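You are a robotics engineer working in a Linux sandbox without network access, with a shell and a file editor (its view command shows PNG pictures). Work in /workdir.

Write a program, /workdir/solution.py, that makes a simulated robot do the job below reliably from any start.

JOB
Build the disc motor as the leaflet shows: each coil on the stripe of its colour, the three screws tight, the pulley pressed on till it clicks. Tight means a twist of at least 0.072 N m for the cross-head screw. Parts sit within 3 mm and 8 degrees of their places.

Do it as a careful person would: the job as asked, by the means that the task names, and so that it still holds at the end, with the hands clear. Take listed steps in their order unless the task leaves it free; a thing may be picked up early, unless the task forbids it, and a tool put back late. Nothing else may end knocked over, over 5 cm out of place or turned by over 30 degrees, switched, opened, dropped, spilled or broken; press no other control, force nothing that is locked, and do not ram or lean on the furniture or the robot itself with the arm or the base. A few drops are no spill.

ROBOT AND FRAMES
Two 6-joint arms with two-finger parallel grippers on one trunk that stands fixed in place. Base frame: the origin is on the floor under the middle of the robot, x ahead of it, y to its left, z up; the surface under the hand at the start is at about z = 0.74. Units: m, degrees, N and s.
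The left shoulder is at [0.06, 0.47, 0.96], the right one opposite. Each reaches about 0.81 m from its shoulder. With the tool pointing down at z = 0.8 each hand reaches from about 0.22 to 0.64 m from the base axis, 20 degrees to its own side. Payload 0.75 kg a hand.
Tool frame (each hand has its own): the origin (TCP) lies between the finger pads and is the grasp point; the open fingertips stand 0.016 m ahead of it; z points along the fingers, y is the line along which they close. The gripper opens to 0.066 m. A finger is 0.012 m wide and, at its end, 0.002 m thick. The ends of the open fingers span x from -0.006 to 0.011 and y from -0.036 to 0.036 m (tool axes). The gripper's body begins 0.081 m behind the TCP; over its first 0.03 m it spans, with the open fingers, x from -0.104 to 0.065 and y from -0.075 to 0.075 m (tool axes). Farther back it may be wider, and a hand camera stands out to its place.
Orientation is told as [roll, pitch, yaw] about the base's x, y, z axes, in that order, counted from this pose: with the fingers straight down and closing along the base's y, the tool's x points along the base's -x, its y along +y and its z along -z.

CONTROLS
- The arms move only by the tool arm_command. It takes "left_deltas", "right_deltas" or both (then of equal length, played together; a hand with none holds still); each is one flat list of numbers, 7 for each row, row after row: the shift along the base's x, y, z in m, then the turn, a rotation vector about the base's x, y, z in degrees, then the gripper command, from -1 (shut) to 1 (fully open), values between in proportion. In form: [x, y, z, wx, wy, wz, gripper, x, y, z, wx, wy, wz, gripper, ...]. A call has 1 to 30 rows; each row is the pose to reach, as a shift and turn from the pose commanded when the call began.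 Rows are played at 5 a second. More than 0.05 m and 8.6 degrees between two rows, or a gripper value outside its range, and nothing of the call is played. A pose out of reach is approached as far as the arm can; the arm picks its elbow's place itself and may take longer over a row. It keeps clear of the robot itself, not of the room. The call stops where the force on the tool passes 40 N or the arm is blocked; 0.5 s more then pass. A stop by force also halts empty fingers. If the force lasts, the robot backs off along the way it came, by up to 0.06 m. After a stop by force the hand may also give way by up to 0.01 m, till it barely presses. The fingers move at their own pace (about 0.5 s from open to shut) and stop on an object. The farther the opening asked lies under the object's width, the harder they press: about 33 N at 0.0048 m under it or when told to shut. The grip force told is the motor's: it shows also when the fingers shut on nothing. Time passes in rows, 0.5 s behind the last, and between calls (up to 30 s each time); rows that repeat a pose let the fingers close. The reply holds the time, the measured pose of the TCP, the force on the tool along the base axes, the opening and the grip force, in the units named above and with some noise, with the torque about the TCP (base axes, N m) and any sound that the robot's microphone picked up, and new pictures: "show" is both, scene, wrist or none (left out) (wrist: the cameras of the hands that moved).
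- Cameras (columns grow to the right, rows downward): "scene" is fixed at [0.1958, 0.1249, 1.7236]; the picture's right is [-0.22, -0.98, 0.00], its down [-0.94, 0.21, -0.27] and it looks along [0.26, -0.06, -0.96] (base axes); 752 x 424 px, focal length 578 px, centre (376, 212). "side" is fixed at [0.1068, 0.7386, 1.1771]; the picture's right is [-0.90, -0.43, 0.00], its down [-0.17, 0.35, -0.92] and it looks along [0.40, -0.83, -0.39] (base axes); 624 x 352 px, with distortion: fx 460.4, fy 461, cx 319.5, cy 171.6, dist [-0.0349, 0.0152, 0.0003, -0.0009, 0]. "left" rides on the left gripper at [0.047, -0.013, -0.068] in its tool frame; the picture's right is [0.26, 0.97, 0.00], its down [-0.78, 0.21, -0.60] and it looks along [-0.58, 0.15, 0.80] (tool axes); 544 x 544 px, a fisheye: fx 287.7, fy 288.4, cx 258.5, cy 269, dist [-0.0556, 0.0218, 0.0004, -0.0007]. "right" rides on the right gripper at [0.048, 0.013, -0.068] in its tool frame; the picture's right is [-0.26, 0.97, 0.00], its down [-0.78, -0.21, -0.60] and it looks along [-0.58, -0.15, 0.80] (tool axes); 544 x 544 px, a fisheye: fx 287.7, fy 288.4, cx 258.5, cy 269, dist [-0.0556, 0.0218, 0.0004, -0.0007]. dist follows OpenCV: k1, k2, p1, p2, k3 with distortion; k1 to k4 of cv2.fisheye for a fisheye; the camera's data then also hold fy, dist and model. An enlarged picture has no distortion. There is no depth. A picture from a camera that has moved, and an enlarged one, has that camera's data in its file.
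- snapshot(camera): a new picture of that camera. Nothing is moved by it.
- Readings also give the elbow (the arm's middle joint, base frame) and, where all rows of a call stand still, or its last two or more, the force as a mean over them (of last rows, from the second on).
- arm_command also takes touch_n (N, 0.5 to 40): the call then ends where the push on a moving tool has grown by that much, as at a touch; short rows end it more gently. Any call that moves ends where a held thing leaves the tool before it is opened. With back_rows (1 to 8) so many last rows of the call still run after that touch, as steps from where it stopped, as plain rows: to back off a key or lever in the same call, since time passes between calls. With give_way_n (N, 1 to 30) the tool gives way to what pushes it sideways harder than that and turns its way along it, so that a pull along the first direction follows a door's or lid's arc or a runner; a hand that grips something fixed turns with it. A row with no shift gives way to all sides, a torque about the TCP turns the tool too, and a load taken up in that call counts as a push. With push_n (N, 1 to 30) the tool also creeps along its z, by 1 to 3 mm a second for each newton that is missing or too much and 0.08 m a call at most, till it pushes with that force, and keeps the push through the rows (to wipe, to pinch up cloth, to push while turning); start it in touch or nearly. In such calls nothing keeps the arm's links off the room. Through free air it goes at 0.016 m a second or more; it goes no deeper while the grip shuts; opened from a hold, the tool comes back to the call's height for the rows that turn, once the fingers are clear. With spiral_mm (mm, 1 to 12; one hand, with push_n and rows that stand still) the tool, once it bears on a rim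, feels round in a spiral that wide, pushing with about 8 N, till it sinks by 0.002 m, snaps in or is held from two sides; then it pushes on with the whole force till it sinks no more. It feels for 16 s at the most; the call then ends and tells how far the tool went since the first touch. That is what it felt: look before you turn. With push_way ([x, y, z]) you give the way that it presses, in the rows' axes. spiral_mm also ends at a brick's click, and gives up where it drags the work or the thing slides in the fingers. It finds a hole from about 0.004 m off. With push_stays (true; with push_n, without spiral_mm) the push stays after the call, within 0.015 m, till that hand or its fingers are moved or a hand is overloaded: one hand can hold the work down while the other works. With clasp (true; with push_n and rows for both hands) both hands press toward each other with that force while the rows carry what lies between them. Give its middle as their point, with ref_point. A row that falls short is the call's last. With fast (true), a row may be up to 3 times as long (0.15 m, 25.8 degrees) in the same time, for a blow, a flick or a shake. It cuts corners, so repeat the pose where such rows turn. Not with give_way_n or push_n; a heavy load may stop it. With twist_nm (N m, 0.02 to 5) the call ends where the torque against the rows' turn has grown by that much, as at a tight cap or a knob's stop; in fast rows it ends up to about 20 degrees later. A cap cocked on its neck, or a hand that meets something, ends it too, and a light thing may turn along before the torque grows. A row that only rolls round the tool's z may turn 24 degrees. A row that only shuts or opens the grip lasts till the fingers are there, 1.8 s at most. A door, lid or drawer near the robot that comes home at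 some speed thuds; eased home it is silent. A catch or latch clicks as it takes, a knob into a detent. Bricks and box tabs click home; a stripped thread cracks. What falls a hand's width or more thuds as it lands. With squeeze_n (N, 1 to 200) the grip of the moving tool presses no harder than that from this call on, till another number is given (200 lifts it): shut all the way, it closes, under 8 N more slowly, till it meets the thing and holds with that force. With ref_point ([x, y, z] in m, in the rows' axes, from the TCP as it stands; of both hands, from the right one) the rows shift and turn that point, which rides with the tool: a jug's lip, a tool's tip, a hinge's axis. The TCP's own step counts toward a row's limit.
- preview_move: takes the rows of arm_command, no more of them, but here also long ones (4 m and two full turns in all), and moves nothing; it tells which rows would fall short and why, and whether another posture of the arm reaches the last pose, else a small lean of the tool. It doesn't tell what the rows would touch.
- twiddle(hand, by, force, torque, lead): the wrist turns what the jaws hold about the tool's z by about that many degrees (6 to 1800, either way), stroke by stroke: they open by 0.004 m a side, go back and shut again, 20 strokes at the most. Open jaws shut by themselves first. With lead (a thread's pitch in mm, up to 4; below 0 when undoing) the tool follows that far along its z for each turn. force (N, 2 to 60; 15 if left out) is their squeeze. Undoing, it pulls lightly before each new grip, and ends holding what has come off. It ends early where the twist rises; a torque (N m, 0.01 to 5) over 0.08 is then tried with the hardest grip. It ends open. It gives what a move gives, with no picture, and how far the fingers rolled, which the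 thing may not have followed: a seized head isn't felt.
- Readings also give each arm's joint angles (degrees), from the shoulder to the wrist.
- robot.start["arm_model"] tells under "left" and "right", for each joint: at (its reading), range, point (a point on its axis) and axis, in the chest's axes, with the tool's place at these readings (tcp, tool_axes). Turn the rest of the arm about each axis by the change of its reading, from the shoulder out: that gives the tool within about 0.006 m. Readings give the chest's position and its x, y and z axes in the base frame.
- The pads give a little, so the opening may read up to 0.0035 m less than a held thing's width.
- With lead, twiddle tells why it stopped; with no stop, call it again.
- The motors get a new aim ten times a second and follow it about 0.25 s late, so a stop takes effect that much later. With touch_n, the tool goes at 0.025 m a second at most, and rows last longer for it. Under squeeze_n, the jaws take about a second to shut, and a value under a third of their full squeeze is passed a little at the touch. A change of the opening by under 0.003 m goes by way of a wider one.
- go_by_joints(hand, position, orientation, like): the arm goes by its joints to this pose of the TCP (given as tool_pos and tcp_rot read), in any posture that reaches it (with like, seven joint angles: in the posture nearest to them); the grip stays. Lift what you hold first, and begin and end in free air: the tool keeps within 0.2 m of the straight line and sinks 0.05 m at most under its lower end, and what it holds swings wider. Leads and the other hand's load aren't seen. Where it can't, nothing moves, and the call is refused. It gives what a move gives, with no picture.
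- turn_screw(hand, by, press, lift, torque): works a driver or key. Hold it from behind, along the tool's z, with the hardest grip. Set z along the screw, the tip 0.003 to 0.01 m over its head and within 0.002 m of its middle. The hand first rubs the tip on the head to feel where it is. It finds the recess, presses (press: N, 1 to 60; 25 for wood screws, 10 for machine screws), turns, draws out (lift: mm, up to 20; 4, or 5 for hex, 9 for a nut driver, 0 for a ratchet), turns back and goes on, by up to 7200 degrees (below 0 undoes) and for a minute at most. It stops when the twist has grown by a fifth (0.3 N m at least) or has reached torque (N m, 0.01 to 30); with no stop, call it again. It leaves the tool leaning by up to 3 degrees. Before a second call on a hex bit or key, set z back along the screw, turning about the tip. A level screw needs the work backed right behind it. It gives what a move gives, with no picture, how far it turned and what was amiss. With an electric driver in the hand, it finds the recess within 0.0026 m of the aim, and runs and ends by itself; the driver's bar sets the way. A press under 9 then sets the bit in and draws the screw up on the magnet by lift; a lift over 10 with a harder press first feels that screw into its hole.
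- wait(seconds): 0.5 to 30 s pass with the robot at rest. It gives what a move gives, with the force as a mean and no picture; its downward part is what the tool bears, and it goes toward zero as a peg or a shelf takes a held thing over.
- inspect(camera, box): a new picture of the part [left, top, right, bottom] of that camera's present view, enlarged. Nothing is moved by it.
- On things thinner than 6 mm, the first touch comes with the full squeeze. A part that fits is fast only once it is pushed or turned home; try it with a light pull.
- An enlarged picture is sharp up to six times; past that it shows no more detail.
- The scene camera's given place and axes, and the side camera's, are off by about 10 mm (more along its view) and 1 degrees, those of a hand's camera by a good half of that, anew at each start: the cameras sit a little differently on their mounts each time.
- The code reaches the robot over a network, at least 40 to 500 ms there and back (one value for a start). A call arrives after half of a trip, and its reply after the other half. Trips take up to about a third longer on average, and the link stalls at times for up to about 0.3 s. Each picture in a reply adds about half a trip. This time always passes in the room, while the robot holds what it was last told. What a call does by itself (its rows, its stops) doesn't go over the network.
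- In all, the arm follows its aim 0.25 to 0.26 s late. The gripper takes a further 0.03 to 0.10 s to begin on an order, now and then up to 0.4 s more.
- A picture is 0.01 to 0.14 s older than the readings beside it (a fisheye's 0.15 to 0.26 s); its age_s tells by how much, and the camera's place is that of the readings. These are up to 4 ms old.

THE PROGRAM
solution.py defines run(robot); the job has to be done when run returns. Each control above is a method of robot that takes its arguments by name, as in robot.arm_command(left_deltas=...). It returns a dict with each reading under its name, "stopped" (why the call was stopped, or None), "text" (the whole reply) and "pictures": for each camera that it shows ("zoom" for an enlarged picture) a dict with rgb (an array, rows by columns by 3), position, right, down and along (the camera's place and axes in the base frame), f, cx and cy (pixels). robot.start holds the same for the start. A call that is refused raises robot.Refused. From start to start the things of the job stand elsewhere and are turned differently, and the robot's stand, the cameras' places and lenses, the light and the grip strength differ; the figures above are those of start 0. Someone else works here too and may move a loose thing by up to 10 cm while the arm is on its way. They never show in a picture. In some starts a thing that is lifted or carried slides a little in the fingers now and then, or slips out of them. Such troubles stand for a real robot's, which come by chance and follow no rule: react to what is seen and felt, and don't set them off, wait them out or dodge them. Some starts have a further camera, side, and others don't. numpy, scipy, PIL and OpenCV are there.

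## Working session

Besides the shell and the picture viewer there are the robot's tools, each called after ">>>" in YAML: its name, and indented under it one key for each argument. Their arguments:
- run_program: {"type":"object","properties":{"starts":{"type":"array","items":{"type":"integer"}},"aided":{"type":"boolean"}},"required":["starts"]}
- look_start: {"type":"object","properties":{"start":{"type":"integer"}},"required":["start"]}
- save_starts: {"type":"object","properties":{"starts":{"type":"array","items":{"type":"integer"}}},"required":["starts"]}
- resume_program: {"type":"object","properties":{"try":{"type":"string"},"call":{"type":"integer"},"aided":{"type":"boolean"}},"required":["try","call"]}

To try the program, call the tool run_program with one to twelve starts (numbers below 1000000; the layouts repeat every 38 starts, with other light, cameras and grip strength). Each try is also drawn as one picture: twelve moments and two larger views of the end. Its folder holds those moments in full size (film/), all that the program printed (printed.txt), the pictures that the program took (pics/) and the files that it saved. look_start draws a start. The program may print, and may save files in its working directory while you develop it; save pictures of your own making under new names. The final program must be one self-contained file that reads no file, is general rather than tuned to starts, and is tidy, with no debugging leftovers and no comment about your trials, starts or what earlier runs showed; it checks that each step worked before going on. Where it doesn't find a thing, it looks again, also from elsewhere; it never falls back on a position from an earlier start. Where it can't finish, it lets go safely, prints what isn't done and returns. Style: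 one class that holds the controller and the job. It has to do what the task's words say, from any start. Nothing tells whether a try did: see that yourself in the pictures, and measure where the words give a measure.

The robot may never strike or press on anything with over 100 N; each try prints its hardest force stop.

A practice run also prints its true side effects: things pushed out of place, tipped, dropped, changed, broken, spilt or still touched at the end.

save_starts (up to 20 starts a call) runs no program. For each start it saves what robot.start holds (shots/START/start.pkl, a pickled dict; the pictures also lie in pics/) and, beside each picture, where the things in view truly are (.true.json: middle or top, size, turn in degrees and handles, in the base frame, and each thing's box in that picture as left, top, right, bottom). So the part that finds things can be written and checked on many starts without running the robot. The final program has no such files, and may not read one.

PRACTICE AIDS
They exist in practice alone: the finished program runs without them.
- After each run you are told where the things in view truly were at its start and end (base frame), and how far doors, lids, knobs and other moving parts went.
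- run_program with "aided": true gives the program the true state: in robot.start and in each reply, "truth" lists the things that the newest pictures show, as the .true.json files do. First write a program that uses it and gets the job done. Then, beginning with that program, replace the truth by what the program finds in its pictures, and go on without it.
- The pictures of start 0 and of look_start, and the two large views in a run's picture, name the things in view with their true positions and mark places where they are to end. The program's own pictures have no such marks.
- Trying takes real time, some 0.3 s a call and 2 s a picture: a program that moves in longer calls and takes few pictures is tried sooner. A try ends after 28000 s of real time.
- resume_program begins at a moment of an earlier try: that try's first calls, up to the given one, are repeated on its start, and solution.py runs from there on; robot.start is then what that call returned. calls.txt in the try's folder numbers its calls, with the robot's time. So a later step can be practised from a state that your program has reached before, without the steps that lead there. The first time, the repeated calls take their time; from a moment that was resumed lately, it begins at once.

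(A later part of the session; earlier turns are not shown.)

>>> run_program:
  starts: [1,3,5,9]
  aided: true

```text
start 1: the program ran to its end; ended at 334 s after 153 calls; force stops 0; side effects: none; picture: runs/030_start1/film.png
truly, at the start (base frame, m): red coil middle [0.598, -0.107, 0.755], turned -47.0 degrees; yellow coil middle [0.529, 0.207, 0.749], turned -85.0 degrees; blue coil middle [0.6, 0.012, 0.755], turned 17.0 degrees; red coil middle [0.513, 0.103, 0.758], turned -94.0 degrees; yellow coil middle [0.614, 0.093, 0.753], turned 93.0 degrees; blue coil middle [0.358, 0.001, 0.758], turned -94.0 degrees; ball bearing middle [0.415, -0.055, 0.761], turned -90.0 degrees; ball bearing middle [0.355, -0.055, 0.761], turned -90.0 degrees; black magnet rotor middle [0.421, 0.1, 0.791], turned -180.0 degrees; brass spacer sleeve middle [0.428, -0.303, 0.755], turned 77.0 degrees; three-armed end plate middle [0.521, -0.36, 0.768], turned -90.0 degrees; cross-head screw middle [0.316, -0.308, 0.759], turned 175.0 degrees; cross-head screw middle [0.397, -0.02, 0.759], turned -72.0 degrees; orange pulley middle [0.292, -0.031, 0.748], turned -89.0 degrees; stubby screwdriver middle [0.365, -0.409, 0.797], turned -84.0 degrees; motor base middle [0.471, -0.17, 0.78], turned -90.0 degrees
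truly, at the end (base frame, m): red coil middle [0.599, -0.107, 0.755], turned -48.0 degrees; yellow coil middle [0.529, 0.207, 0.749], turned -85.0 degrees; blue coil middle [0.601, 0.012, 0.755], turned 17.0 degrees; red coil middle [0.513, 0.103, 0.758], turned -94.0 degrees; yellow coil middle [0.614, 0.093, 0.753], turned 93.0 degrees; blue coil middle [0.358, 0.001, 0.758], turned -94.0 degrees; ball bearing middle [0.415, -0.055, 0.761], turned -90.0 degrees; ball bearing middle [0.355, -0.055, 0.761], turned -90.0 degrees; black magnet rotor middle [0.421, 0.1, 0.791], turned -180.0 degrees; brass spacer sleeve middle [0.428, -0.303, 0.755], turned 77.0 degrees; three-armed end plate middle [0.522, -0.36, 0.768], turned -90.0 degrees; cross-head screw middle [0.575, -0.214, 0.759], turned 25.0 degrees; cross-head screw middle [0.316, -0.308, 0.759], turned 175.0 degrees; cross-head screw middle [0.397, -0.02, 0.759], turned -72.0 degrees; orange pulley middle [0.292, -0.031, 0.748], turned -89.0 degrees; stubby screwdriver middle [0.364, -0.408, 0.797], turned -114.0 degrees
real 880 cpu 84 robot 334 calls 153

start 3: the program ran to its end; ended at 136 s after 59 calls; force stops 0; side effects: motor driver is still touched; picture: runs/030_start3/film.png
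truly, at the start (base frame, m): red coil middle [0.597, 0.196, 0.749], turned -149.0 degrees; yellow coil middle [0.442, 0.071, 0.758], turned 94.0 degrees; blue coil middle [0.411, -0.278, 0.758], turned -10.0 degrees; red coil middle [0.301, -0.122, 0.755], turned 136.0 degrees; yellow coil middle [0.584, -0.157, 0.758], turned -8.0 degrees; blue coil middle [0.542, 0.175, 0.755], turned 141.0 degrees; ball bearing middle [0.415, -0.005, 0.761], turned -90.0 degrees; ball bearing middle [0.355, -0.005, 0.761], turned -90.0 degrees; black magnet rotor middle [0.347, 0.091, 0.791], turned -87.0 degrees; brass spacer sleeve middle [0.361, -0.146, 0.755], turned 0.0 degrees; three-armed end plate middle [0.521, -0.31, 0.768], turned -90.0 degrees; cross-head screw middle [0.406, -0.214, 0.759], turned 7.0 degrees; cross-head screw middle [0.313, 0.003, 0.759], turned -49.0 degrees; cross-head screw middle [0.422, -0.36, 0.759], turned 79.0 degrees; orange pulley middle [0.301, -0.29, 0.754], turned -178.0 degrees; stubby screwdriver middle [0.365, -0.358, 0.797], turned -84.0 degrees
truly, at the end (base frame, m): red coil middle [0.597, 0.196, 0.749], turned -149.0 degrees; yellow coil middle [0.442, 0.071, 0.758], turned 94.0 degrees; blue coil middle [0.411, -0.278, 0.758], turned -10.0 degrees; red coil middle [0.301, -0.122, 0.755], turned 136.0 degrees; yellow coil middle [0.584, -0.157, 0.758], turned -8.0 degrees; blue coil middle [0.542, 0.175, 0.755], turned 141.0 degrees; ball bearing middle [0.415, -0.005, 0.761], turned -90.0 degrees; ball bearing middle [0.355, -0.005, 0.761], turned -90.0 degrees; black magnet rotor middle [0.347, 0.091, 0.791], turned -87.0 degrees; brass spacer sleeve middle [0.361, -0.146, 0.755], turned 0.0 degrees; three-armed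 end plate middle [0.521, -0.31, 0.768], turned -90.0 degrees; cross-head screw middle [0.406, -0.214, 0.759], turned 7.0 degrees; cross-head screw middle [0.313, 0.003, 0.759], turned -49.0 degrees; cross-head screw middle [0.422, -0.36, 0.759], turned 79.0 degrees; orange pulley middle [0.301, -0.29, 0.754], turned -178.0 degrees; stubby screwdriver middle [0.452, -0.182, 0.896], turned -68.0 degrees
Traceback (most recent call last):
  File "solution.py", line 2034, in run
    experiment(d)
    ~~~~~~~~~~^^^
  File "solution.py", line 2084, in experiment
    d.travel(left, t); d.look(left, tip(), 10); d.look(left, tip() + UP * 45, 60)
    ~~~~~~~~^^^^^^^^^
  File "solution.py", line 1248, in travel
    raise RuntimeError("the %s arm doesn't get where it should" % arm.hand)
RuntimeError: the left arm doesn't get where it should
real 318 cpu 40 robot 135 calls 53

start 5: the program ran to its end; ended at 310 s after 121 calls; force stops 0; side effects: none; picture: runs/030_start5/film.png
truly, at the start (base frame, m): red coil middle [0.558, 0.163, 0.758], turned -104.0 degrees; yellow coil middle [0.652, -0.135, 0.754], turned -104.0 degrees; blue coil middle [0.44, -0.236, 0.758], turned 81.0 degrees; red coil middle [0.648, 0.168, 0.755], turned 74.0 degrees; yellow coil middle [0.649, -0.078, 0.755], turned -57.0 degrees; blue coil middle [0.39, 0.084, 0.758], turned 138.0 degrees; ball bearing middle [0.465, -0.005, 0.761], turned -90.0 degrees; ball bearing middle [0.405, -0.005, 0.761], turned -90.0 degrees; black magnet rotor middle [0.437, 0.186, 0.782], turned -105.0 degrees; brass spacer sleeve middle [0.536, 0.046, 0.755], turned 97.0 degrees; three-armed end plate middle [0.571, -0.31, 0.768], turned -90.0 degrees; cross-head screw middle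 [0.462, -0.272, 0.759], turned 157.0 degrees; cross-head screw middle [0.341, -0.296, 0.75], turned -14.0 degrees; cross-head screw middle [0.468, -0.305, 0.759], turned -147.0 degrees; orange pulley middle [0.351, -0.072, 0.754], turned -175.0 degrees; stubby screwdriver middle [0.415, -0.359, 0.797], turned -84.0 degrees
truly, at the end (base frame, m): red coil middle [0.558, 0.163, 0.758], turned -104.0 degrees; yellow coil middle [0.651, -0.134, 0.754], turned -101.0 degrees; blue coil middle [0.44, -0.236, 0.758], turned 81.0 degrees; red coil middle [0.648, 0.168, 0.755], turned 73.0 degrees; yellow coil middle [0.649, -0.078, 0.755], turned -57.0 degrees; blue coil middle [0.39, 0.084, 0.758], turned 138.0 degrees; ball bearing middle [0.465, -0.005, 0.761], turned -90.0 degrees; ball bearing middle [0.405, -0.005, 0.761], turned -90.0 degrees; black magnet rotor middle [0.437, 0.186, 0.782], turned -105.0 degrees; brass spacer sleeve middle [0.536, 0.046, 0.755], turned 97.0 degrees; three-armed end plate middle [0.572, -0.31, 0.768], turned -90.0 degrees; cross-head screw middle [0.462, -0.272, 0.759], turned 157.0 degrees; cross-head screw middle [0.341, -0.296, 0.75], turned -14.0 degrees; cross-head screw middle [0.468, -0.305, 0.759], turned -147.0 degrees; orange pulley middle [0.351, -0.072, 0.754], turned -175.0 degrees; stubby screwdriver middle [0.42, -0.355, 0.797], turned -4.0 degrees
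real 812 cpu 98 robot 309 calls 121

start 9: the program ran to its end; ended at 154 s after 55 calls; force stops 1, the hardest at 40 N; side effects: motor driver is still touched; picture: runs/030_start9/film.png
truly, at the start (base frame, m): red coil middle [0.531, 0.204, 0.758], turned 58.0 degrees; yellow coil middle [0.559, 0.151, 0.758], turned -51.0 degrees; blue coil middle [0.652, 0.293, 0.749], turned 95.0 degrees; red coil middle [0.3, 0.146, 0.754], turned 99.0 degrees; yellow coil middle [0.563, 0.295, 0.758], turned 107.0 degrees; blue coil middle [0.301, 0.048, 0.755], turned 0.0 degrees; ball bearing middle [0.415, 0.145, 0.761], turned -90.0 degrees; ball bearing middle [0.355, 0.145, 0.761], turned -90.0 degrees; black magnet rotor middle [0.378, 0.267, 0.791], turned -46.0 degrees; brass spacer sleeve middle [0.325, -0.155, 0.755], turned 174.0 degrees; three-armed end plate middle [0.521, -0.16, 0.768], turned -90.0 degrees; cross-head screw middle [0.438, -0.211, 0.759], turned 103.0 degrees; cross-head screw middle [0.311, 0.001, 0.759], turned -62.0 degrees; cross-head screw middle [0.446, -0.25, 0.759], turned 52.0 degrees; orange pulley middle [0.425, -0.1, 0.757], turned -13.0 degrees; stubby screwdriver middle [0.365, -0.208, 0.797], turned -84.0 degrees
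truly, at the end (base frame, m): red coil middle [0.531, 0.204, 0.758], turned 58.0 degrees; yellow coil middle [0.559, 0.151, 0.758], turned -51.0 degrees; blue coil middle [0.652, 0.293, 0.749], turned 95.0 degrees; red coil middle [0.3, 0.146, 0.754], turned 98.0 degrees; yellow coil middle [0.563, 0.295, 0.758], turned 107.0 degrees; blue coil middle [0.301, 0.048, 0.755], turned 0.0 degrees; ball bearing middle [0.415, 0.145, 0.761], turned -90.0 degrees; ball bearing middle [0.355, 0.145, 0.761], turned -90.0 degrees; black magnet rotor middle [0.378, 0.267, 0.791], turned -46.0 degrees; brass spacer sleeve middle [0.325, -0.155, 0.755], turned 174.0 degrees; three-armed end plate middle [0.521, -0.16, 0.768], turned -90.0 degrees; cross-head screw middle [0.438, -0.211, 0.759], turned 103.0 degrees; cross-head screw middle [0.311, 0.001, 0.759], turned -62.0 degrees; cross-head screw middle [0.446, -0.25, 0.759], turned 52.0 degrees; orange pulley middle [0.425, -0.1, 0.757], turned -13.0 degrees; stubby screwdriver middle [0.451, -0.024, 0.896], turned -2.0 degrees
Traceback (most recent call last):
  File "solution.py", line 2034, in run
    experiment(d)
    ~~~~~~~~~~^^^
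  File "solution.py", line 2084, in experiment
    d.travel(left, t); d.look(left, tip(), 10); d.look(left, tip() + UP * 45, 60)
    ~~~~~~~~^^^^^^^^^
  File "solution.py", line 1243, in travel
    raise RuntimeError("the %s arm was stopped on its way: %s" % (arm.hand, reply["stopped"]))
RuntimeError: the left arm was stopped on its way: stopped in row 16 (right hand): the force on the tool passed its limit at 40 N (the readings are from after the stop) (hand on the other arm); the commanded pose is now the measured one
real 342 cpu 42 robot 154 calls 55
```

```bash
cd /workdir; cat sh.py; sed -n '/surveyed/,$p' runs/030_start1/notes.txt | grep -v settle | cut -c1-170
```

```text
exec(open('/workdir/lib.py').read())
ks=set()
for a in sys.argv[4:]: ks|=set(range(int(a.split('-')[0]),int(a.split('-')[-1])+1))
L=getrun(sys.argv[1],ks or None); w=int(sys.argv[3]); V=L.views
tile([cv2.resize(((v.raw[...,::-1]/255.)**.75*255).astype('u1'),(w,w),interpolation=cv2.INTER_AREA) for v in V],int(sys.argv[2]),labels=['%d %s'%(v.n,getattr(v,'why','')) for v in V])
37 t85 CHECKPOINT surveyed
37 t85 driver [ 0.14 -0.09  0.05  0.    0.    9.69]
37 t85 tool [ 14. -69. 115.  -4.  45.   2.] 0.01 [-0.98 -0.22  0.  ]
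39 t113 examine 2 screwdriver right 0.62 176 [-0.35  0.08  0.97] [-0.  0.  1.]
39 t113 examine 0.8 screwdriver right 0.63 176 [-0.36  0.11  0.99] [-0.  0.  1.]
39 t113 examine 8.5 screwdriver right 0.62 176 [-0.35  0.08  0.97] [-0.  0.  1.]
42 t120  at grip [-0.26 -1.79 -0.75] [-0.26  0.3   0.01]
43 t121  gap 30.9 32.5 21.7
44 t124  gap 30.9 32.5
45 t124  hold 0.65 356 [-1.1   0.44  0.56 -1.17 -0.86  1.02]
50 t130  hold 0.55 357 [ 0.01  0.09 -0.17 -0.16 -0.06 -0.41]
52 t130 CHECKPOINT held
52 t130 left -13.64 80.74
52 t130 left -13.64 65.97
52 t130 left -13.64 70.55
54 t136  hold 0.63 362 [-0.07  0.03  0.01 -0.26  0.02 -1.47]
55 t136  work 0.81 0.81 283 [ 0.5   0.32 -0.    0.55  0.04 -0.05] [-0.12 -0.23  0.32]
58 t141  over True [3.05 0.91 4.7 ] [ 0.26 -0.5   0.08]
59 t143    dip [-0.72 -0.09 -2.86] [ 3.9  1.4 -0.1]
60 t144    low [-0.75 -0.75 33.03] [-3.2 -2.5 -3.5]
61 t145    low [-0.48 -0.58 26.36] [-1.6 -0.3 -3.7]
62 t147    low [-0.17 -0.6  20.78] [-2.4 -0.3  0.3]
63 t148    low [-0.55 -0.47 14.7 ] [-5.8 -0.6 -0.6]
64 t149    low [-0.75 -0.19 11.67] [-9.  -1.1  5.2]
65 t151    low [-1.51 -0.33 11.01] [-12.3  -2.6  10.8]
66 t152    low [-2.32 -0.81 10.5 ] [-13.5  -3.2  12.5]
67 t152  hold 0.62 363 [-0.34  0.13 -0.06 -0.3  -1.04 -0.18]
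67 t152  in 10.23 3.19 5.24
67 t152 inserted True
72 t159  slot 0.59 268 [ 4.79  1.46 19.36] [ 0.5   0.32 -0.  ]
72 t159  slot 0.62 266 [ 5.07  1.26 18.56] [ 0.5   0.32 -0.  ]
72 t159 tool [  -9.  -62.  113.   40.   61. -129.] 3.02 [-0.02 -0.78 -0.63]
74 t166 examine 2 screwdriver right 0.05 191 [-2.9  -2.3  -0.29] [-0.02  0.11  0.99]
74 t166 examine 0.8 screwdriver right 0.44 186 [-2.99 -3.09 -4.35] [ 0.01 -0.06  1.  ]
74 t166 examine 8.5 screwdriver right 0.53 191 [-3.07 -0.05 -9.2 ] [ 0. -0.  1.]
74 t166 tool [   2.  -48.   91.   14.   84. -160.] 3.17 [ 0.69 -0.32 -0.64]
76 t170 examine 2 screwdriver right 0.58 189 [-3.02  1.58 -0.33] [-0. -0.  1.]
76 t170 examine 0.8 screwdriver right 0.58 188 [-1.5   0.73  0.18] [-0. -0.  1.]
76 t170 examine 8.5 screwdriver right 0.58 188 [-3.07  1.61 -0.36] [-0. -0.  1.]
76 t170 tool [ 32. -54. 102. -34.  75. 147.] 3.28 [ 0.1   0.76 -0.64]
79 t185 examine 2 screwdriver right 0.49 192 [ 2.55 -2.81 -0.03] [ 0. -0.  1.]
79 t185 examine 0.8 screwdriver right 0.5 188 [ 3.22 -0.44  2.24] [ 0. -0.  1.]
79 t185 examine 8.5 screwdriver right 0.53 189 [ 2.71 -1.76 -0.07] [-0.   -0.05  1.  ]
81 t192  at grip [ 0.2   0.46 -0.67] [ 0.18 -0.04 -0.15]
82 t194  gap 35.1 32.5 21.4
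83 t196  gap 35.1 32.5
84 t196  hold 0.36 514 [ 0.41  0.27  0.36 -3.05 -0.59 -3.23]
84 t196  hold 0.45 528 [  0.59   0.36  -0.06 -16.05  -0.82 -19.04]
90 t225  hold 0.49 525 [-0.31  0.12 -1.86 -0.87 -3.05 -0.96]
90 t225  hold 0.49 520 [-0.3   0.12 -1.93 -0.51 -3.09 -0.49]
92 t225 CHECKPOINT held
95 t249  hold 0.5 523 [ 0.24 -0.07  1.9   0.06  2.5  -0.13]
96 t249  work 0.89 0.0 0 [ 0.48  0.06  2.04 -0.24 -0.16 -0.  ] [0. 0. 0.]
103 t260  over False [2.6  2.66 5.46] [ 0.9  -0.36 -0.77]
104 t261    dip [-1.36  0.42 -3.23] [ 1.2  1.6 -1.6]
105 t263    low [-0.33  1.09 33.78] [-6.3 -4.4  0.1]
106 t264    low [ 0.72  2.35 28.04] [-1.9 -1.4 -1.1]
107 t265    low [-0.13  1.14 22.12] [-5.7 -1.8 -0.3]
108 t267    low [ 0.1   0.97 16.28] [-2.1 -0.5 -0.2]
109 t268    low [-0.54  0.85 10.18] [-7.1 -3.4 -0.8]
110 t269    low [-0.42  0.07  8.35] [-1.  -0.1  5.8]
111 t271    low [-1.16 -1.46  6.92] [-10.1  -4.3   9.3]
112 t272    low [-1.75 -2.69  6.19] [-11.2  -6.5  11.3]
113 t274    low [-2.34 -3.52  5.4 ] [-13.1  -5.9  11.7]
114 t274  hold 0.39 530 [ 1.31 -0.53 -2.27 -1.21  2.33 -2.23]
114 t274  hold 0.4 534 [ 1.34 -0.55 -2.34 -0.85  2.28 -1.92]
114 t274  in 5.79 4.01 5.91
116 t277  hold 0.49 532 [ 0.07  0.25 -0.24 -0.92  0.64 -0.38]
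116 t277  hold 0.49 535 [ 0.21  0.25 -0.19 -1.51  1.1  -1.01]
117 t277  work 0.88 0.0 189 [ 0.17  0.44  0.33 -0.52  0.06  0.08] [0. 0. 0.]
124 t289  over False [1.33 1.65 3.53] [ 0.67 -0.04 -0.94]
125 t290    dip [-1.47  0.12 -3.46] [-4.1 -3.1 -1. ]
126 t291    low [-0.21  1.11 33.47] [-3.8 -3.3 -0.3]
127 t293    low [ 1.33  1.82 27.82] [ 0.9  1.8 -0.5]
128 t294    low [ 0.89  1.75 21.39] [ 0.1 -0.6 -1.4]
129 t295    low [ 0.11  1.43 15.88] [-5.7 -3.6 -2.3]
130 t297    low [-0.49  1.26 11.23] [-0.3  0.9  1.4]
131 t298    low [-0.68  0.55 10.63] [-9.7 -3.8 10.1]
132 t300    low [-1.34 -0.79 10.25] [-7.7 -3.3  8.6]
133 t300  hold 0.39 540 [ 0.6  -0.31  0.19 -1.14  2.62 -1.74]
133 t300  hold 0.41 529 [ 0.03 -0.12 -0.73  2.11 -0.33  1.62]
133 t300  in 10.37 4.53 8.9
135 t304  hold 0.49 540 [ 0.65  0.34  1.4  -0.82  4.89 -0.57]
135 t304  hold 0.49 541 [ 0.73  0.32  1.34 -1.88  5.04 -1.61]
136 t304  work 0.88 0.0 362 [ 0.9   0.86  1.82 -0.22  0.02  0.04] [ 0.  0. -0.]
138 t309  over True [0.95 1.04 2.18] [ 0.27  0.1  -0.12]
139 t310    dip [-1.69 -0.45 -3.27] [-0.4 -0.4  0.2]
140 t312    low [ 0.22  0.17 32.77] [-3.  -1.3 -0.9]
141 t313    low [ 0.67  0.87 27.44] [-1.6 -1.3 -1.9]
142 t314    low [ 0.65  1.23 22.02] [-3.8 -2.3 -0.8]
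143 t316    low [ 0.1   1.06 16.31] [-1.5 -1.5 -1.8]
144 t317    low [-0.48  0.48 11.99] [-4.9 -0.7  1.6]
145 t318    low [-0.6  -0.2  11.16] [-8.8 -3.   7.9]
146 t320    low [-1.09 -1.23 10.98] [-5.7 -3.1  8.7]
147 t320  hold 0.38 542 [ 0.43 -0.41 -1.39 -0.96 -0.24 -0.64]
147 t320  hold 0.39 544 [ 0.6  -0.69 -0.67  0.14  1.75 -1.21]
147 t320  in 10.73 3.45 4.83
147 t320 inserted True
152 t328  slot 0.44 440 [-1.23  0.54 10.16] [0.9  0.86 1.82]
152 t328  slot 0.46 446 [-2.73  1.64  3.05] [0.9  0.86 1.82]
```

```bash
cd /workdir && for s in 3 5 9; do echo == $s; sed -n '/surveyed/,$p' runs/030_start$s/notes.txt | grep -v settle | cut -c1-170; done
```

```text
== 3
37 t83 CHECKPOINT surveyed
37 t83 driver [-0.23 -0.49  1.   -0.   -0.    9.13]
37 t83 tool [ 21. -68. 113.  -0.  45.  12.] 0.0 [-0.99 -0.14 -0.  ]
39 t112 examine 2 screwdriver right 0.57 175 [-0.12  0.26  0.29] [ 0. -0.  1.]
39 t112 examine 0.8 screwdriver right 0.57 171 [-0.11  0.32  0.29] [-0.  0.  1.]
39 t112 examine 8.5 screwdriver right 0.56 172 [-0.1   0.28  0.25] [ 0. -0.  1.]
40 t116  at grip [-0.25  0.2   0.86] [-0.08 -0.07  0.35]
41 t117  gap 31.3 32.5 21.2
42 t119  gap 31.3 32.5
43 t119  hold 0.67 364 [-0.23 -0.03  0.47 -0.15 -0.48  1.28]
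48 t126  hold 0.59 358 [ 0.31 -0.39 -0.68  0.98 -0.09  0.56]
50 t126 CHECKPOINT held
50 t126 left 13.82 81.32
51 t133 REFUSED go_by_joints it found no way there; nothing moved
51 t133 ASTRAY [12.95  6.95 -1.97  0.04  0.07  1.3 ]
51 t133 REFUSED go_by_joints it found no way there; nothing moved
52 t134 REFUSED go_by_joints it found no way there; nothing moved
52 t134 ASTRAY [13.04  6.94 -2.06  0.08  0.01  1.37]
52 t134 REFUSED go_by_joints it found no way there; nothing moved
53 t135 REFUSED go_by_joints it found no way there; nothing moved
53 t135 ASTRAY [11.2   5.97 -2.15  0.08  0.01  1.16]
53 t135 REFUSED go_by_joints it found no way there; nothing moved
== 5
37 t79 CHECKPOINT surveyed
37 t79 driver [-0.26 -0.03  0.65 -0.   -0.   11.65]
37 t79 tool [ 39. -48.  95. -42.  72. 137.] 3.84 [-0.18  0.68 -0.71]
39 t112 examine 2 screwdriver right 0.56 189 [-0.35  0.32  0.06] [-0. -0.  1.]
39 t112 examine 0.8 screwdriver right 0.57 189 [-0.35  0.34  0.08] [-0. -0.  1.]
39 t112 examine 8.5 screwdriver right 0.56 190 [-0.34  0.28  0.07] [-0. -0.  1.]
39 t112 tool [  -2.  -49.   96.   41.   71. -142.] 3.89 [ 0.32 -0.63 -0.71]
42 t124 examine 2 screwdriver right 0.51 190 [-0.02  2.72 -0.43] [-0.  0.  1.]
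42 t124 examine 0.8 screwdriver right 0.55 188 [0.82 1.08 0.29] [-0.  0.  1.]
42 t124 examine 8.5 screwdriver right 0.54 189 [0.86 1.   0.38] [-0.  0.  1.]
42 t124 tool [ 35. -43.  84. -33.  83. 144.] 3.61 [ 0.06  0.7  -0.71]
45 t138 examine 2 screwdriver right 0.57 191 [-1.04 -0.87  0.91] [ 0. -0.  1.]
45 t138 examine 0.8 screwdriver right 0.57 191 [-1.06 -0.88  0.9 ] [ 0. -0.  1.]
45 t138 examine 8.5 screwdriver right 0.58 189 [-1.02 -0.83  0.91] [-0. -0.  1.]
46 t143  at grip [ 0.5   0.17 -0.92] [ 0.18  0.28 -0.14]
47 t144  gap 34.2 32.5 26.1
48 t146  gap 34.2 32.5
49 t146  hold 0.49 537 [ 0.52  0.16  0.62 -7.35  2.51 -7.82]
49 t146  hold 0.53 546 [  0.01  -0.02   1.53 -14.36   2.71 -14.1 ]
55 t174  hold 0.55 546 [ 0.21 -0.01 -0.06 -1.38  0.07 -1.2 ]
57 t174 CHECKPOINT held
57 t174 left 15.71 88.78
60 t180 left 4.93 74.04
63 t184 left -14.43 79.48
67 t216  hold 0.56 546 [ 0.03 -0.06  0.05 -0.18  0.22 -0.11]
68 t216  work 0.9 0.0 0 [-0.39  0.6   1.11 -0.26  0.11 -0.17] [0. 0. 0.]
69 t218  over True [2.15 1.38 4.35] [ 0.71 -0.03  0.18]
70 t219    dip [-0.75 -0.31 -4.37] [-6.9 -3.5 -0.1]
71 t221    low [ 0.51  0.63 31.59] [-7.2 -4.6 -0.3]
72 t222    low [ 0.42  0.42 25.69] [-5.8 -3.9 -1.5]
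73 t223    low [ 0.26  0.43 20.18] [-3.8 -3.4 -1. ]
74 t224    low [ 0.08 -0.   14.39] [-4.5 -2.5  0.3]
75 t226    low [-0.05 -0.63  9.68] [-11.7  -7.9   1.8]
76 t227    low [ 0.06 -0.72  9.16] [-8.1 -4.5  7.1]
77 t228    low [-0.06 -1.37  9.  ] [-5.8 -3.   8.1]
78 t228  hold 0.42 518 [ 0.15  0.02  0.02 -0.82  0.8  -0.85]
78 t228  hold 0.43 519 [ 0.01  0.01  0.24 -2.    0.8  -1.71]
78 t228  in 8.7 3.06 4.17
78 t228 inserted True
83 t235  slot 0.42 443 [-1.24  1.18 41.56] [-0.39  0.6   1.11]
83 t235  slot 0.48 446 [-2.9   2.11 33.66] [-0.39  0.6   1.11]
83 t235 tool [   6.  -60.  103.   30.   52. -108.] 1.37 [ 0.05 -0.91 -0.41]
86 t248 examine 2 screwdriver right 0.49 187 [-1.52 -2.3  -3.16] [-0.   -0.03  1.  ]
86 t248 examine 0.8 screwdriver right 0.54 191 [-1.8  -0.96 -6.21] [ 0.   -0.01  1.  ]
86 t248 examine 8.5 screwdriver right 0.59 192 [-1.63 -0.56 -6.83] [-0. -0.  1.]
86 t248 tool [ 31. -65. 114. -40.  36.  95.] 1.66 [-0.76  0.5  -0.42]
88 t256 examine 2 screwdriver right 0.65 189 [-0.27 -1.09  0.48] [ 0. -0.  1.]
88 t256 examine 0.8 screwdriver right 0.65 188 [-0.17 -1.12  0.42] [ 0. -0.  1.]
88 t256 examine 8.5 screwdriver right 0.65 188 [-0.24 -1.11  0.49] [-0.  0.  1.]
90 t261  at grip [-0.02  0.1   1.01] [0.17 0.18 0.  ]
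91 t262  gap 30.9 32.5 25.6
92 t264  gap 30.9 32.5
93 t264  hold 0.52 468 [-0.48 -0.35  0.21 -0.03 -0.68 -1.17]
98 t272  hold 0.56 460 [-0.03  0.07  0.11 -0.16 -0.02 -0.03]
100 t272 CHECKPOINT held
102 t281  hold 0.54 454 [ 0.38  0.18 -0.03 -0.46  0.26 -0.73]
103 t281  work 0.62 0.62 314 [ 0.52  2.12  0.63  0.43  0.26 -0.12] [-0.15  0.87  0.78]
105 t285  over True [2.38 0.02 4.73] [-0.15 -0.33  0.37]
106 t286    dip [-1.61 -0.98 -3.69] [-1.2  0.1 -2.5]
107 t287    low [-0.18 -1.09 31.87] [-5.5  0.  -3.1]
108 t288    low [-0.42 -1.09 26.06] [-6.9 -0.3 -1.5]
109 t290    low [-0.62 -0.94 19.86] [-3.5  0.2 -2.8]
110 t291    low [-1.54 -1.01 13.4 ] [-4.9 -1.2 -3.4]
111 t292    low [-1.94 -1.56  7.96] [-3.9 -2.   0. ]
112 t294    low [-2.2  -1.62  6.  ] [-13.1  -3.5   7.1]
113 t295    low [-2.94 -1.19  5.87] [-19.2  -3.7  11.1]
114 t296    low [-3.77 -1.37  5.58] [-7.  -4.3 14.1]
115 t296  hold 0.48 437 [-0.14 -0.64 -0.64  1.56  0.15 -0.35]
115 t296  hold 0.48 439 [-0.16 -0.68 -0.76  2.06  0.03  0.56]
115 t296  in 5.86 2.92 5.49
115 t296 inserted True
120 t304  slot 0.58 407 [1.03 2.92 1.53] [-0.85  2.35  0.86]
120 t304  slot 0.59 410 [1.19 3.27 1.26] [-0.85  2.35  0.86]
== 9
36 t85 CHECKPOINT surveyed
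36 t85 driver [ 0.15 -0.93 -0.16 -0.    0.   10.48]
36 t85 tool [ 55. -38.  72. -26.  88. 142.] 3.38 [-0.05  0.71 -0.71]
38 t115 examine 2 screwdriver right 0.54 191 [-0.19 -0.45 -0.09] [-0. -0.  1.]
38 t115 examine 0.8 screwdriver right 0.52 187 [-0.13  0.86  1.19] [0. 0. 1.]
38 t115 examine 8.5 screwdriver right 0.53 191 [-0.2  -0.47 -0.08] [0. 0. 1.]
38 t115 tool [ 59. -45.  86. -37.  74. 133.] 3.56 [-0.33  0.63 -0.71]
40 t118 examine 2 screwdriver right 0.58 190 [-0.58 -0.08  0.42] [ 0. -0.  1.]
40 t118 examine 0.8 screwdriver right 0.56 189 [-0.54 -0.01  0.42] [-0.  0.  1.]
40 t118 examine 8.5 screwdriver right 0.57 189 [-0.52 -0.08  0.38] [ 0. -0.  1.]
40 t118 tool [ 53. -35.  66. -21.  95. 147.] 3.38 [ 0.1   0.7  -0.71]
42 t122 examine 2 screwdriver right 0.56 191 [0.49 0.36 0.28] [-0. -0.  1.]
42 t122 examine 0.8 screwdriver right 0.56 192 [0.38 0.19 0.17] [0. 0. 1.]
42 t122 examine 8.5 screwdriver right 0.56 191 [0.48 0.37 0.28] [-0. -0.  1.]
43 t127  at grip [ 0.04 -0.15 -1.13] [-0.01  0.12 -0.05]
44 t133  gap 35.1 32.5 19.1
45 t135  gap 35.1 32.5
46 t135  hold 0.48 511 [ 0.34 -0.19  1.05 -0.67  2.78 -0.24]
46 t135  hold 0.5 503 [-0.16  0.15 -1.02  6.95 -1.05  6.21]
51 t147  hold 0.58 502 [ 0.17 -0.15 -0.2  -0.34  0.06 -0.78]
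53 t147 CHECKPOINT held
53 t147 left 7.25 84.89
54 t153 STOP/SOUND arm_command stopped in row 16 (right hand): the force on the tool passed its limit at 40 N (the readings are from after the stop) (hand on the other ar
```

```bash
cd /workdir && python3 sh.py 030_start1 4 400 39-52 72 84-92 && cp v/a.png v/b.png && python3 sh.py 030_start5 4 400 49-68 94-100
```

```text
(no output)
```

View /workdir/v/b.png

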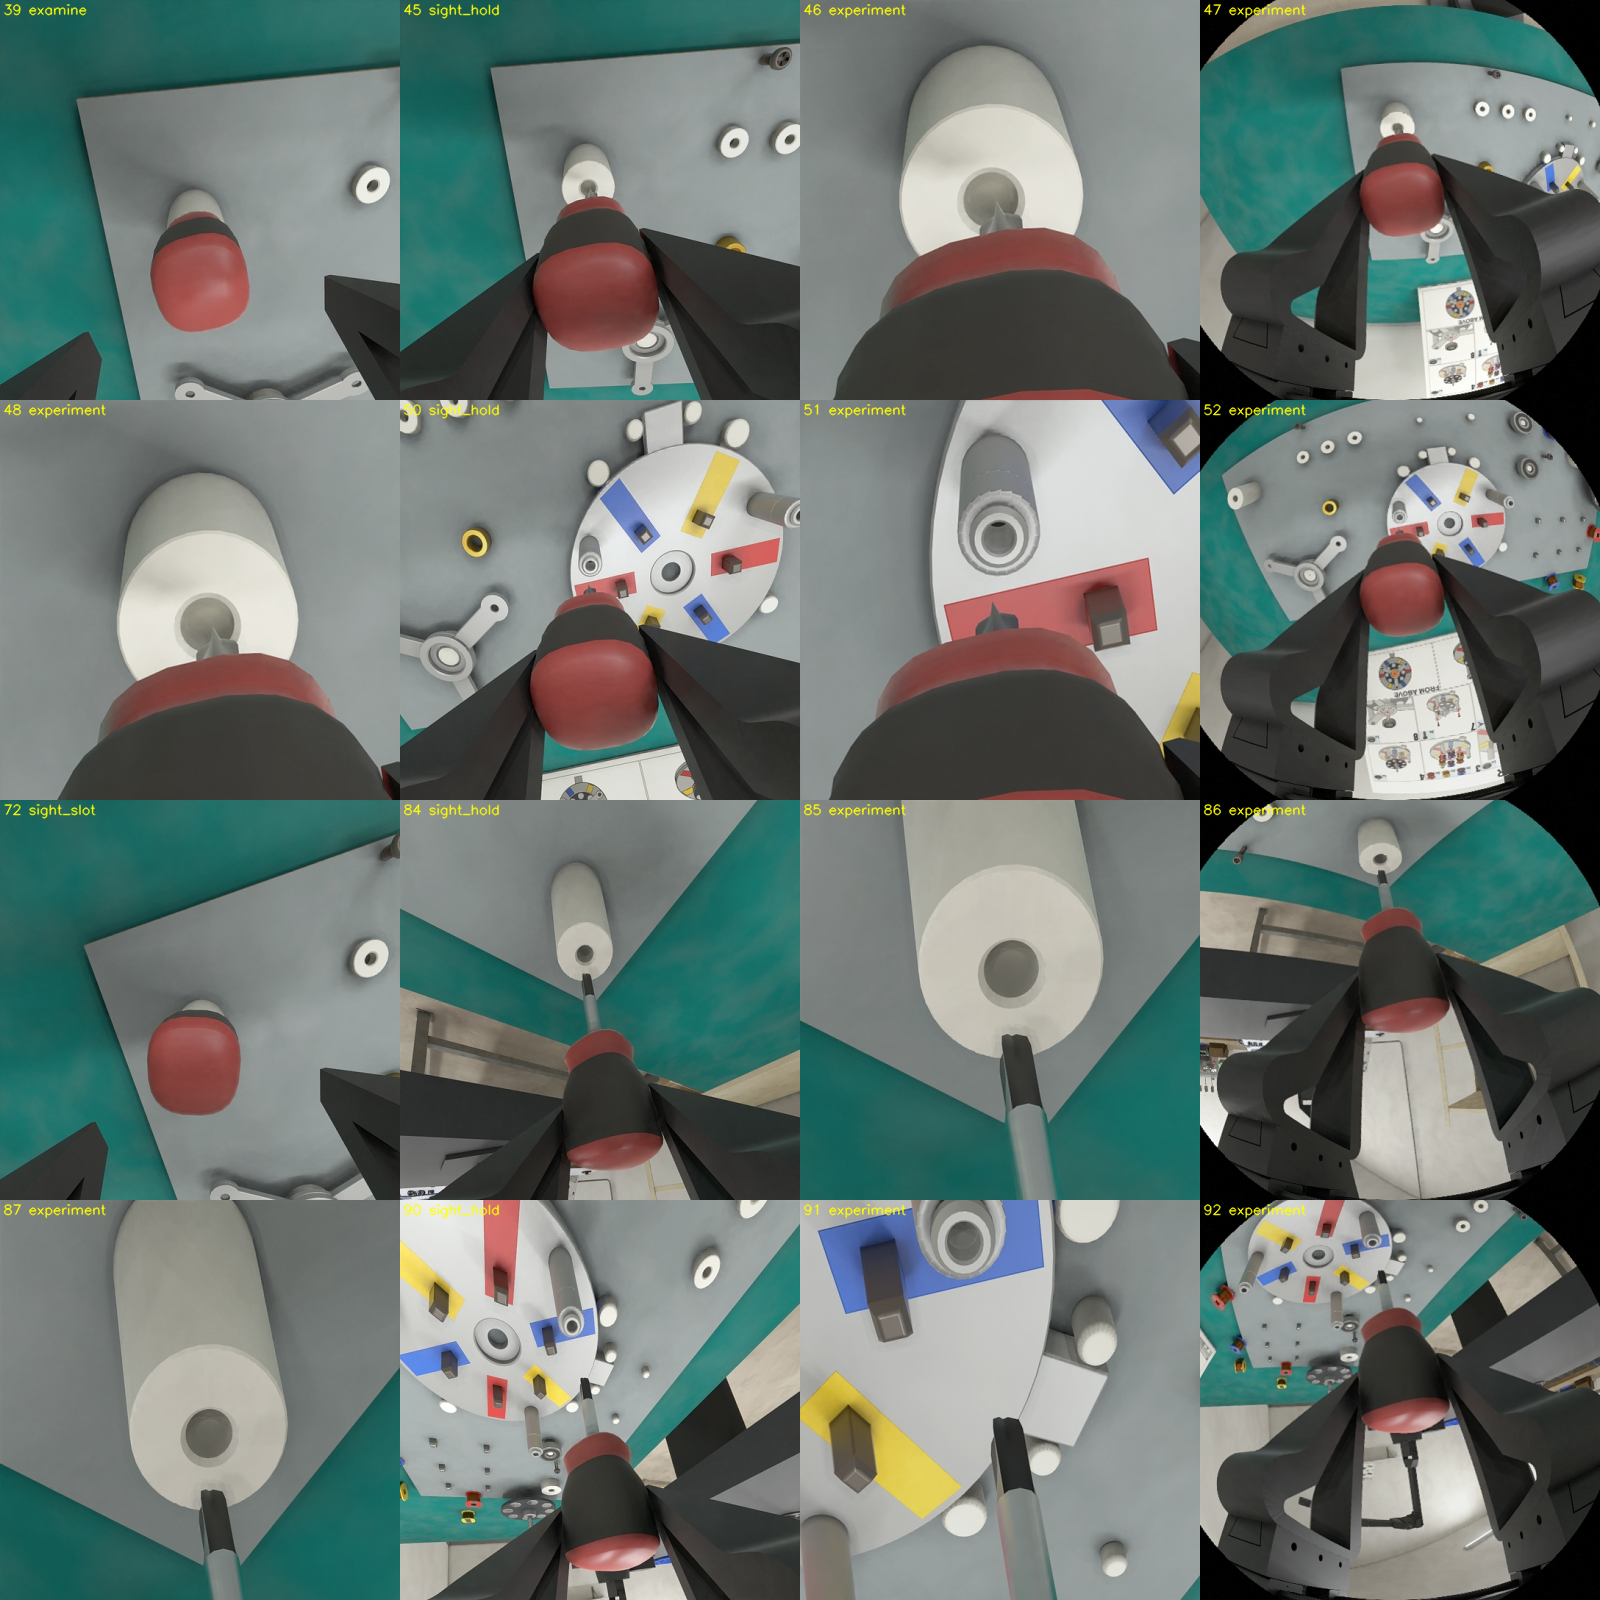

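View /workdir/v/a.png

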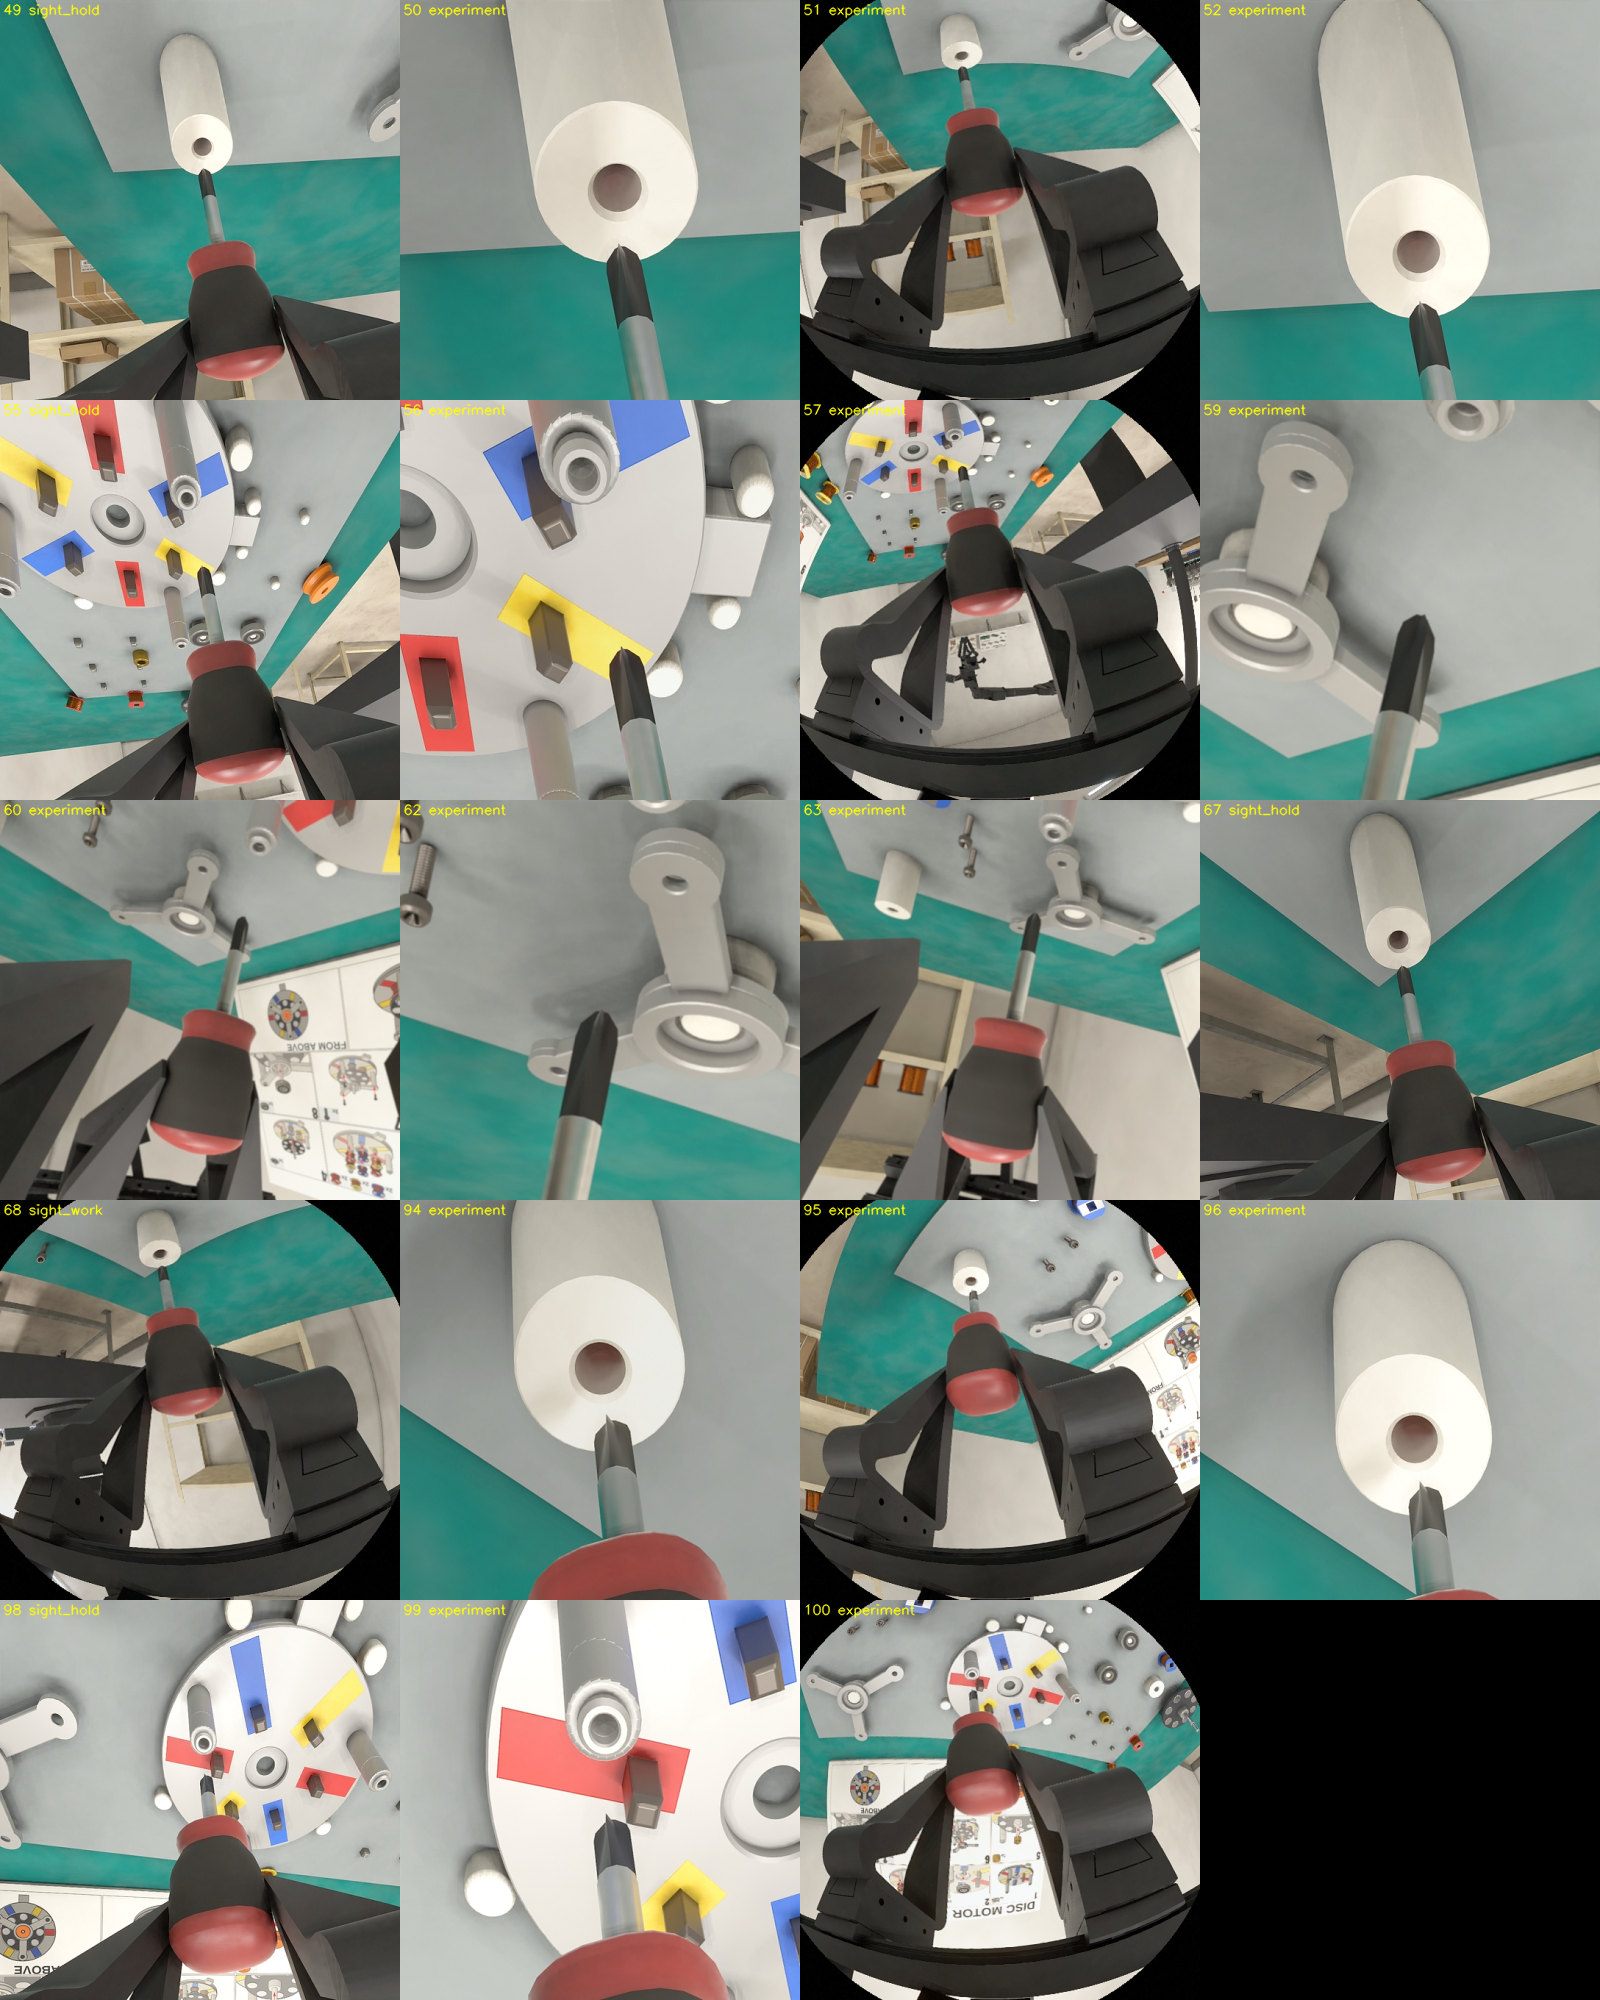

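```bash
cd /workdir && python3 sh.py 030_start5 3 660 59 60 62 63 56 55
```

```text
(no output)
```

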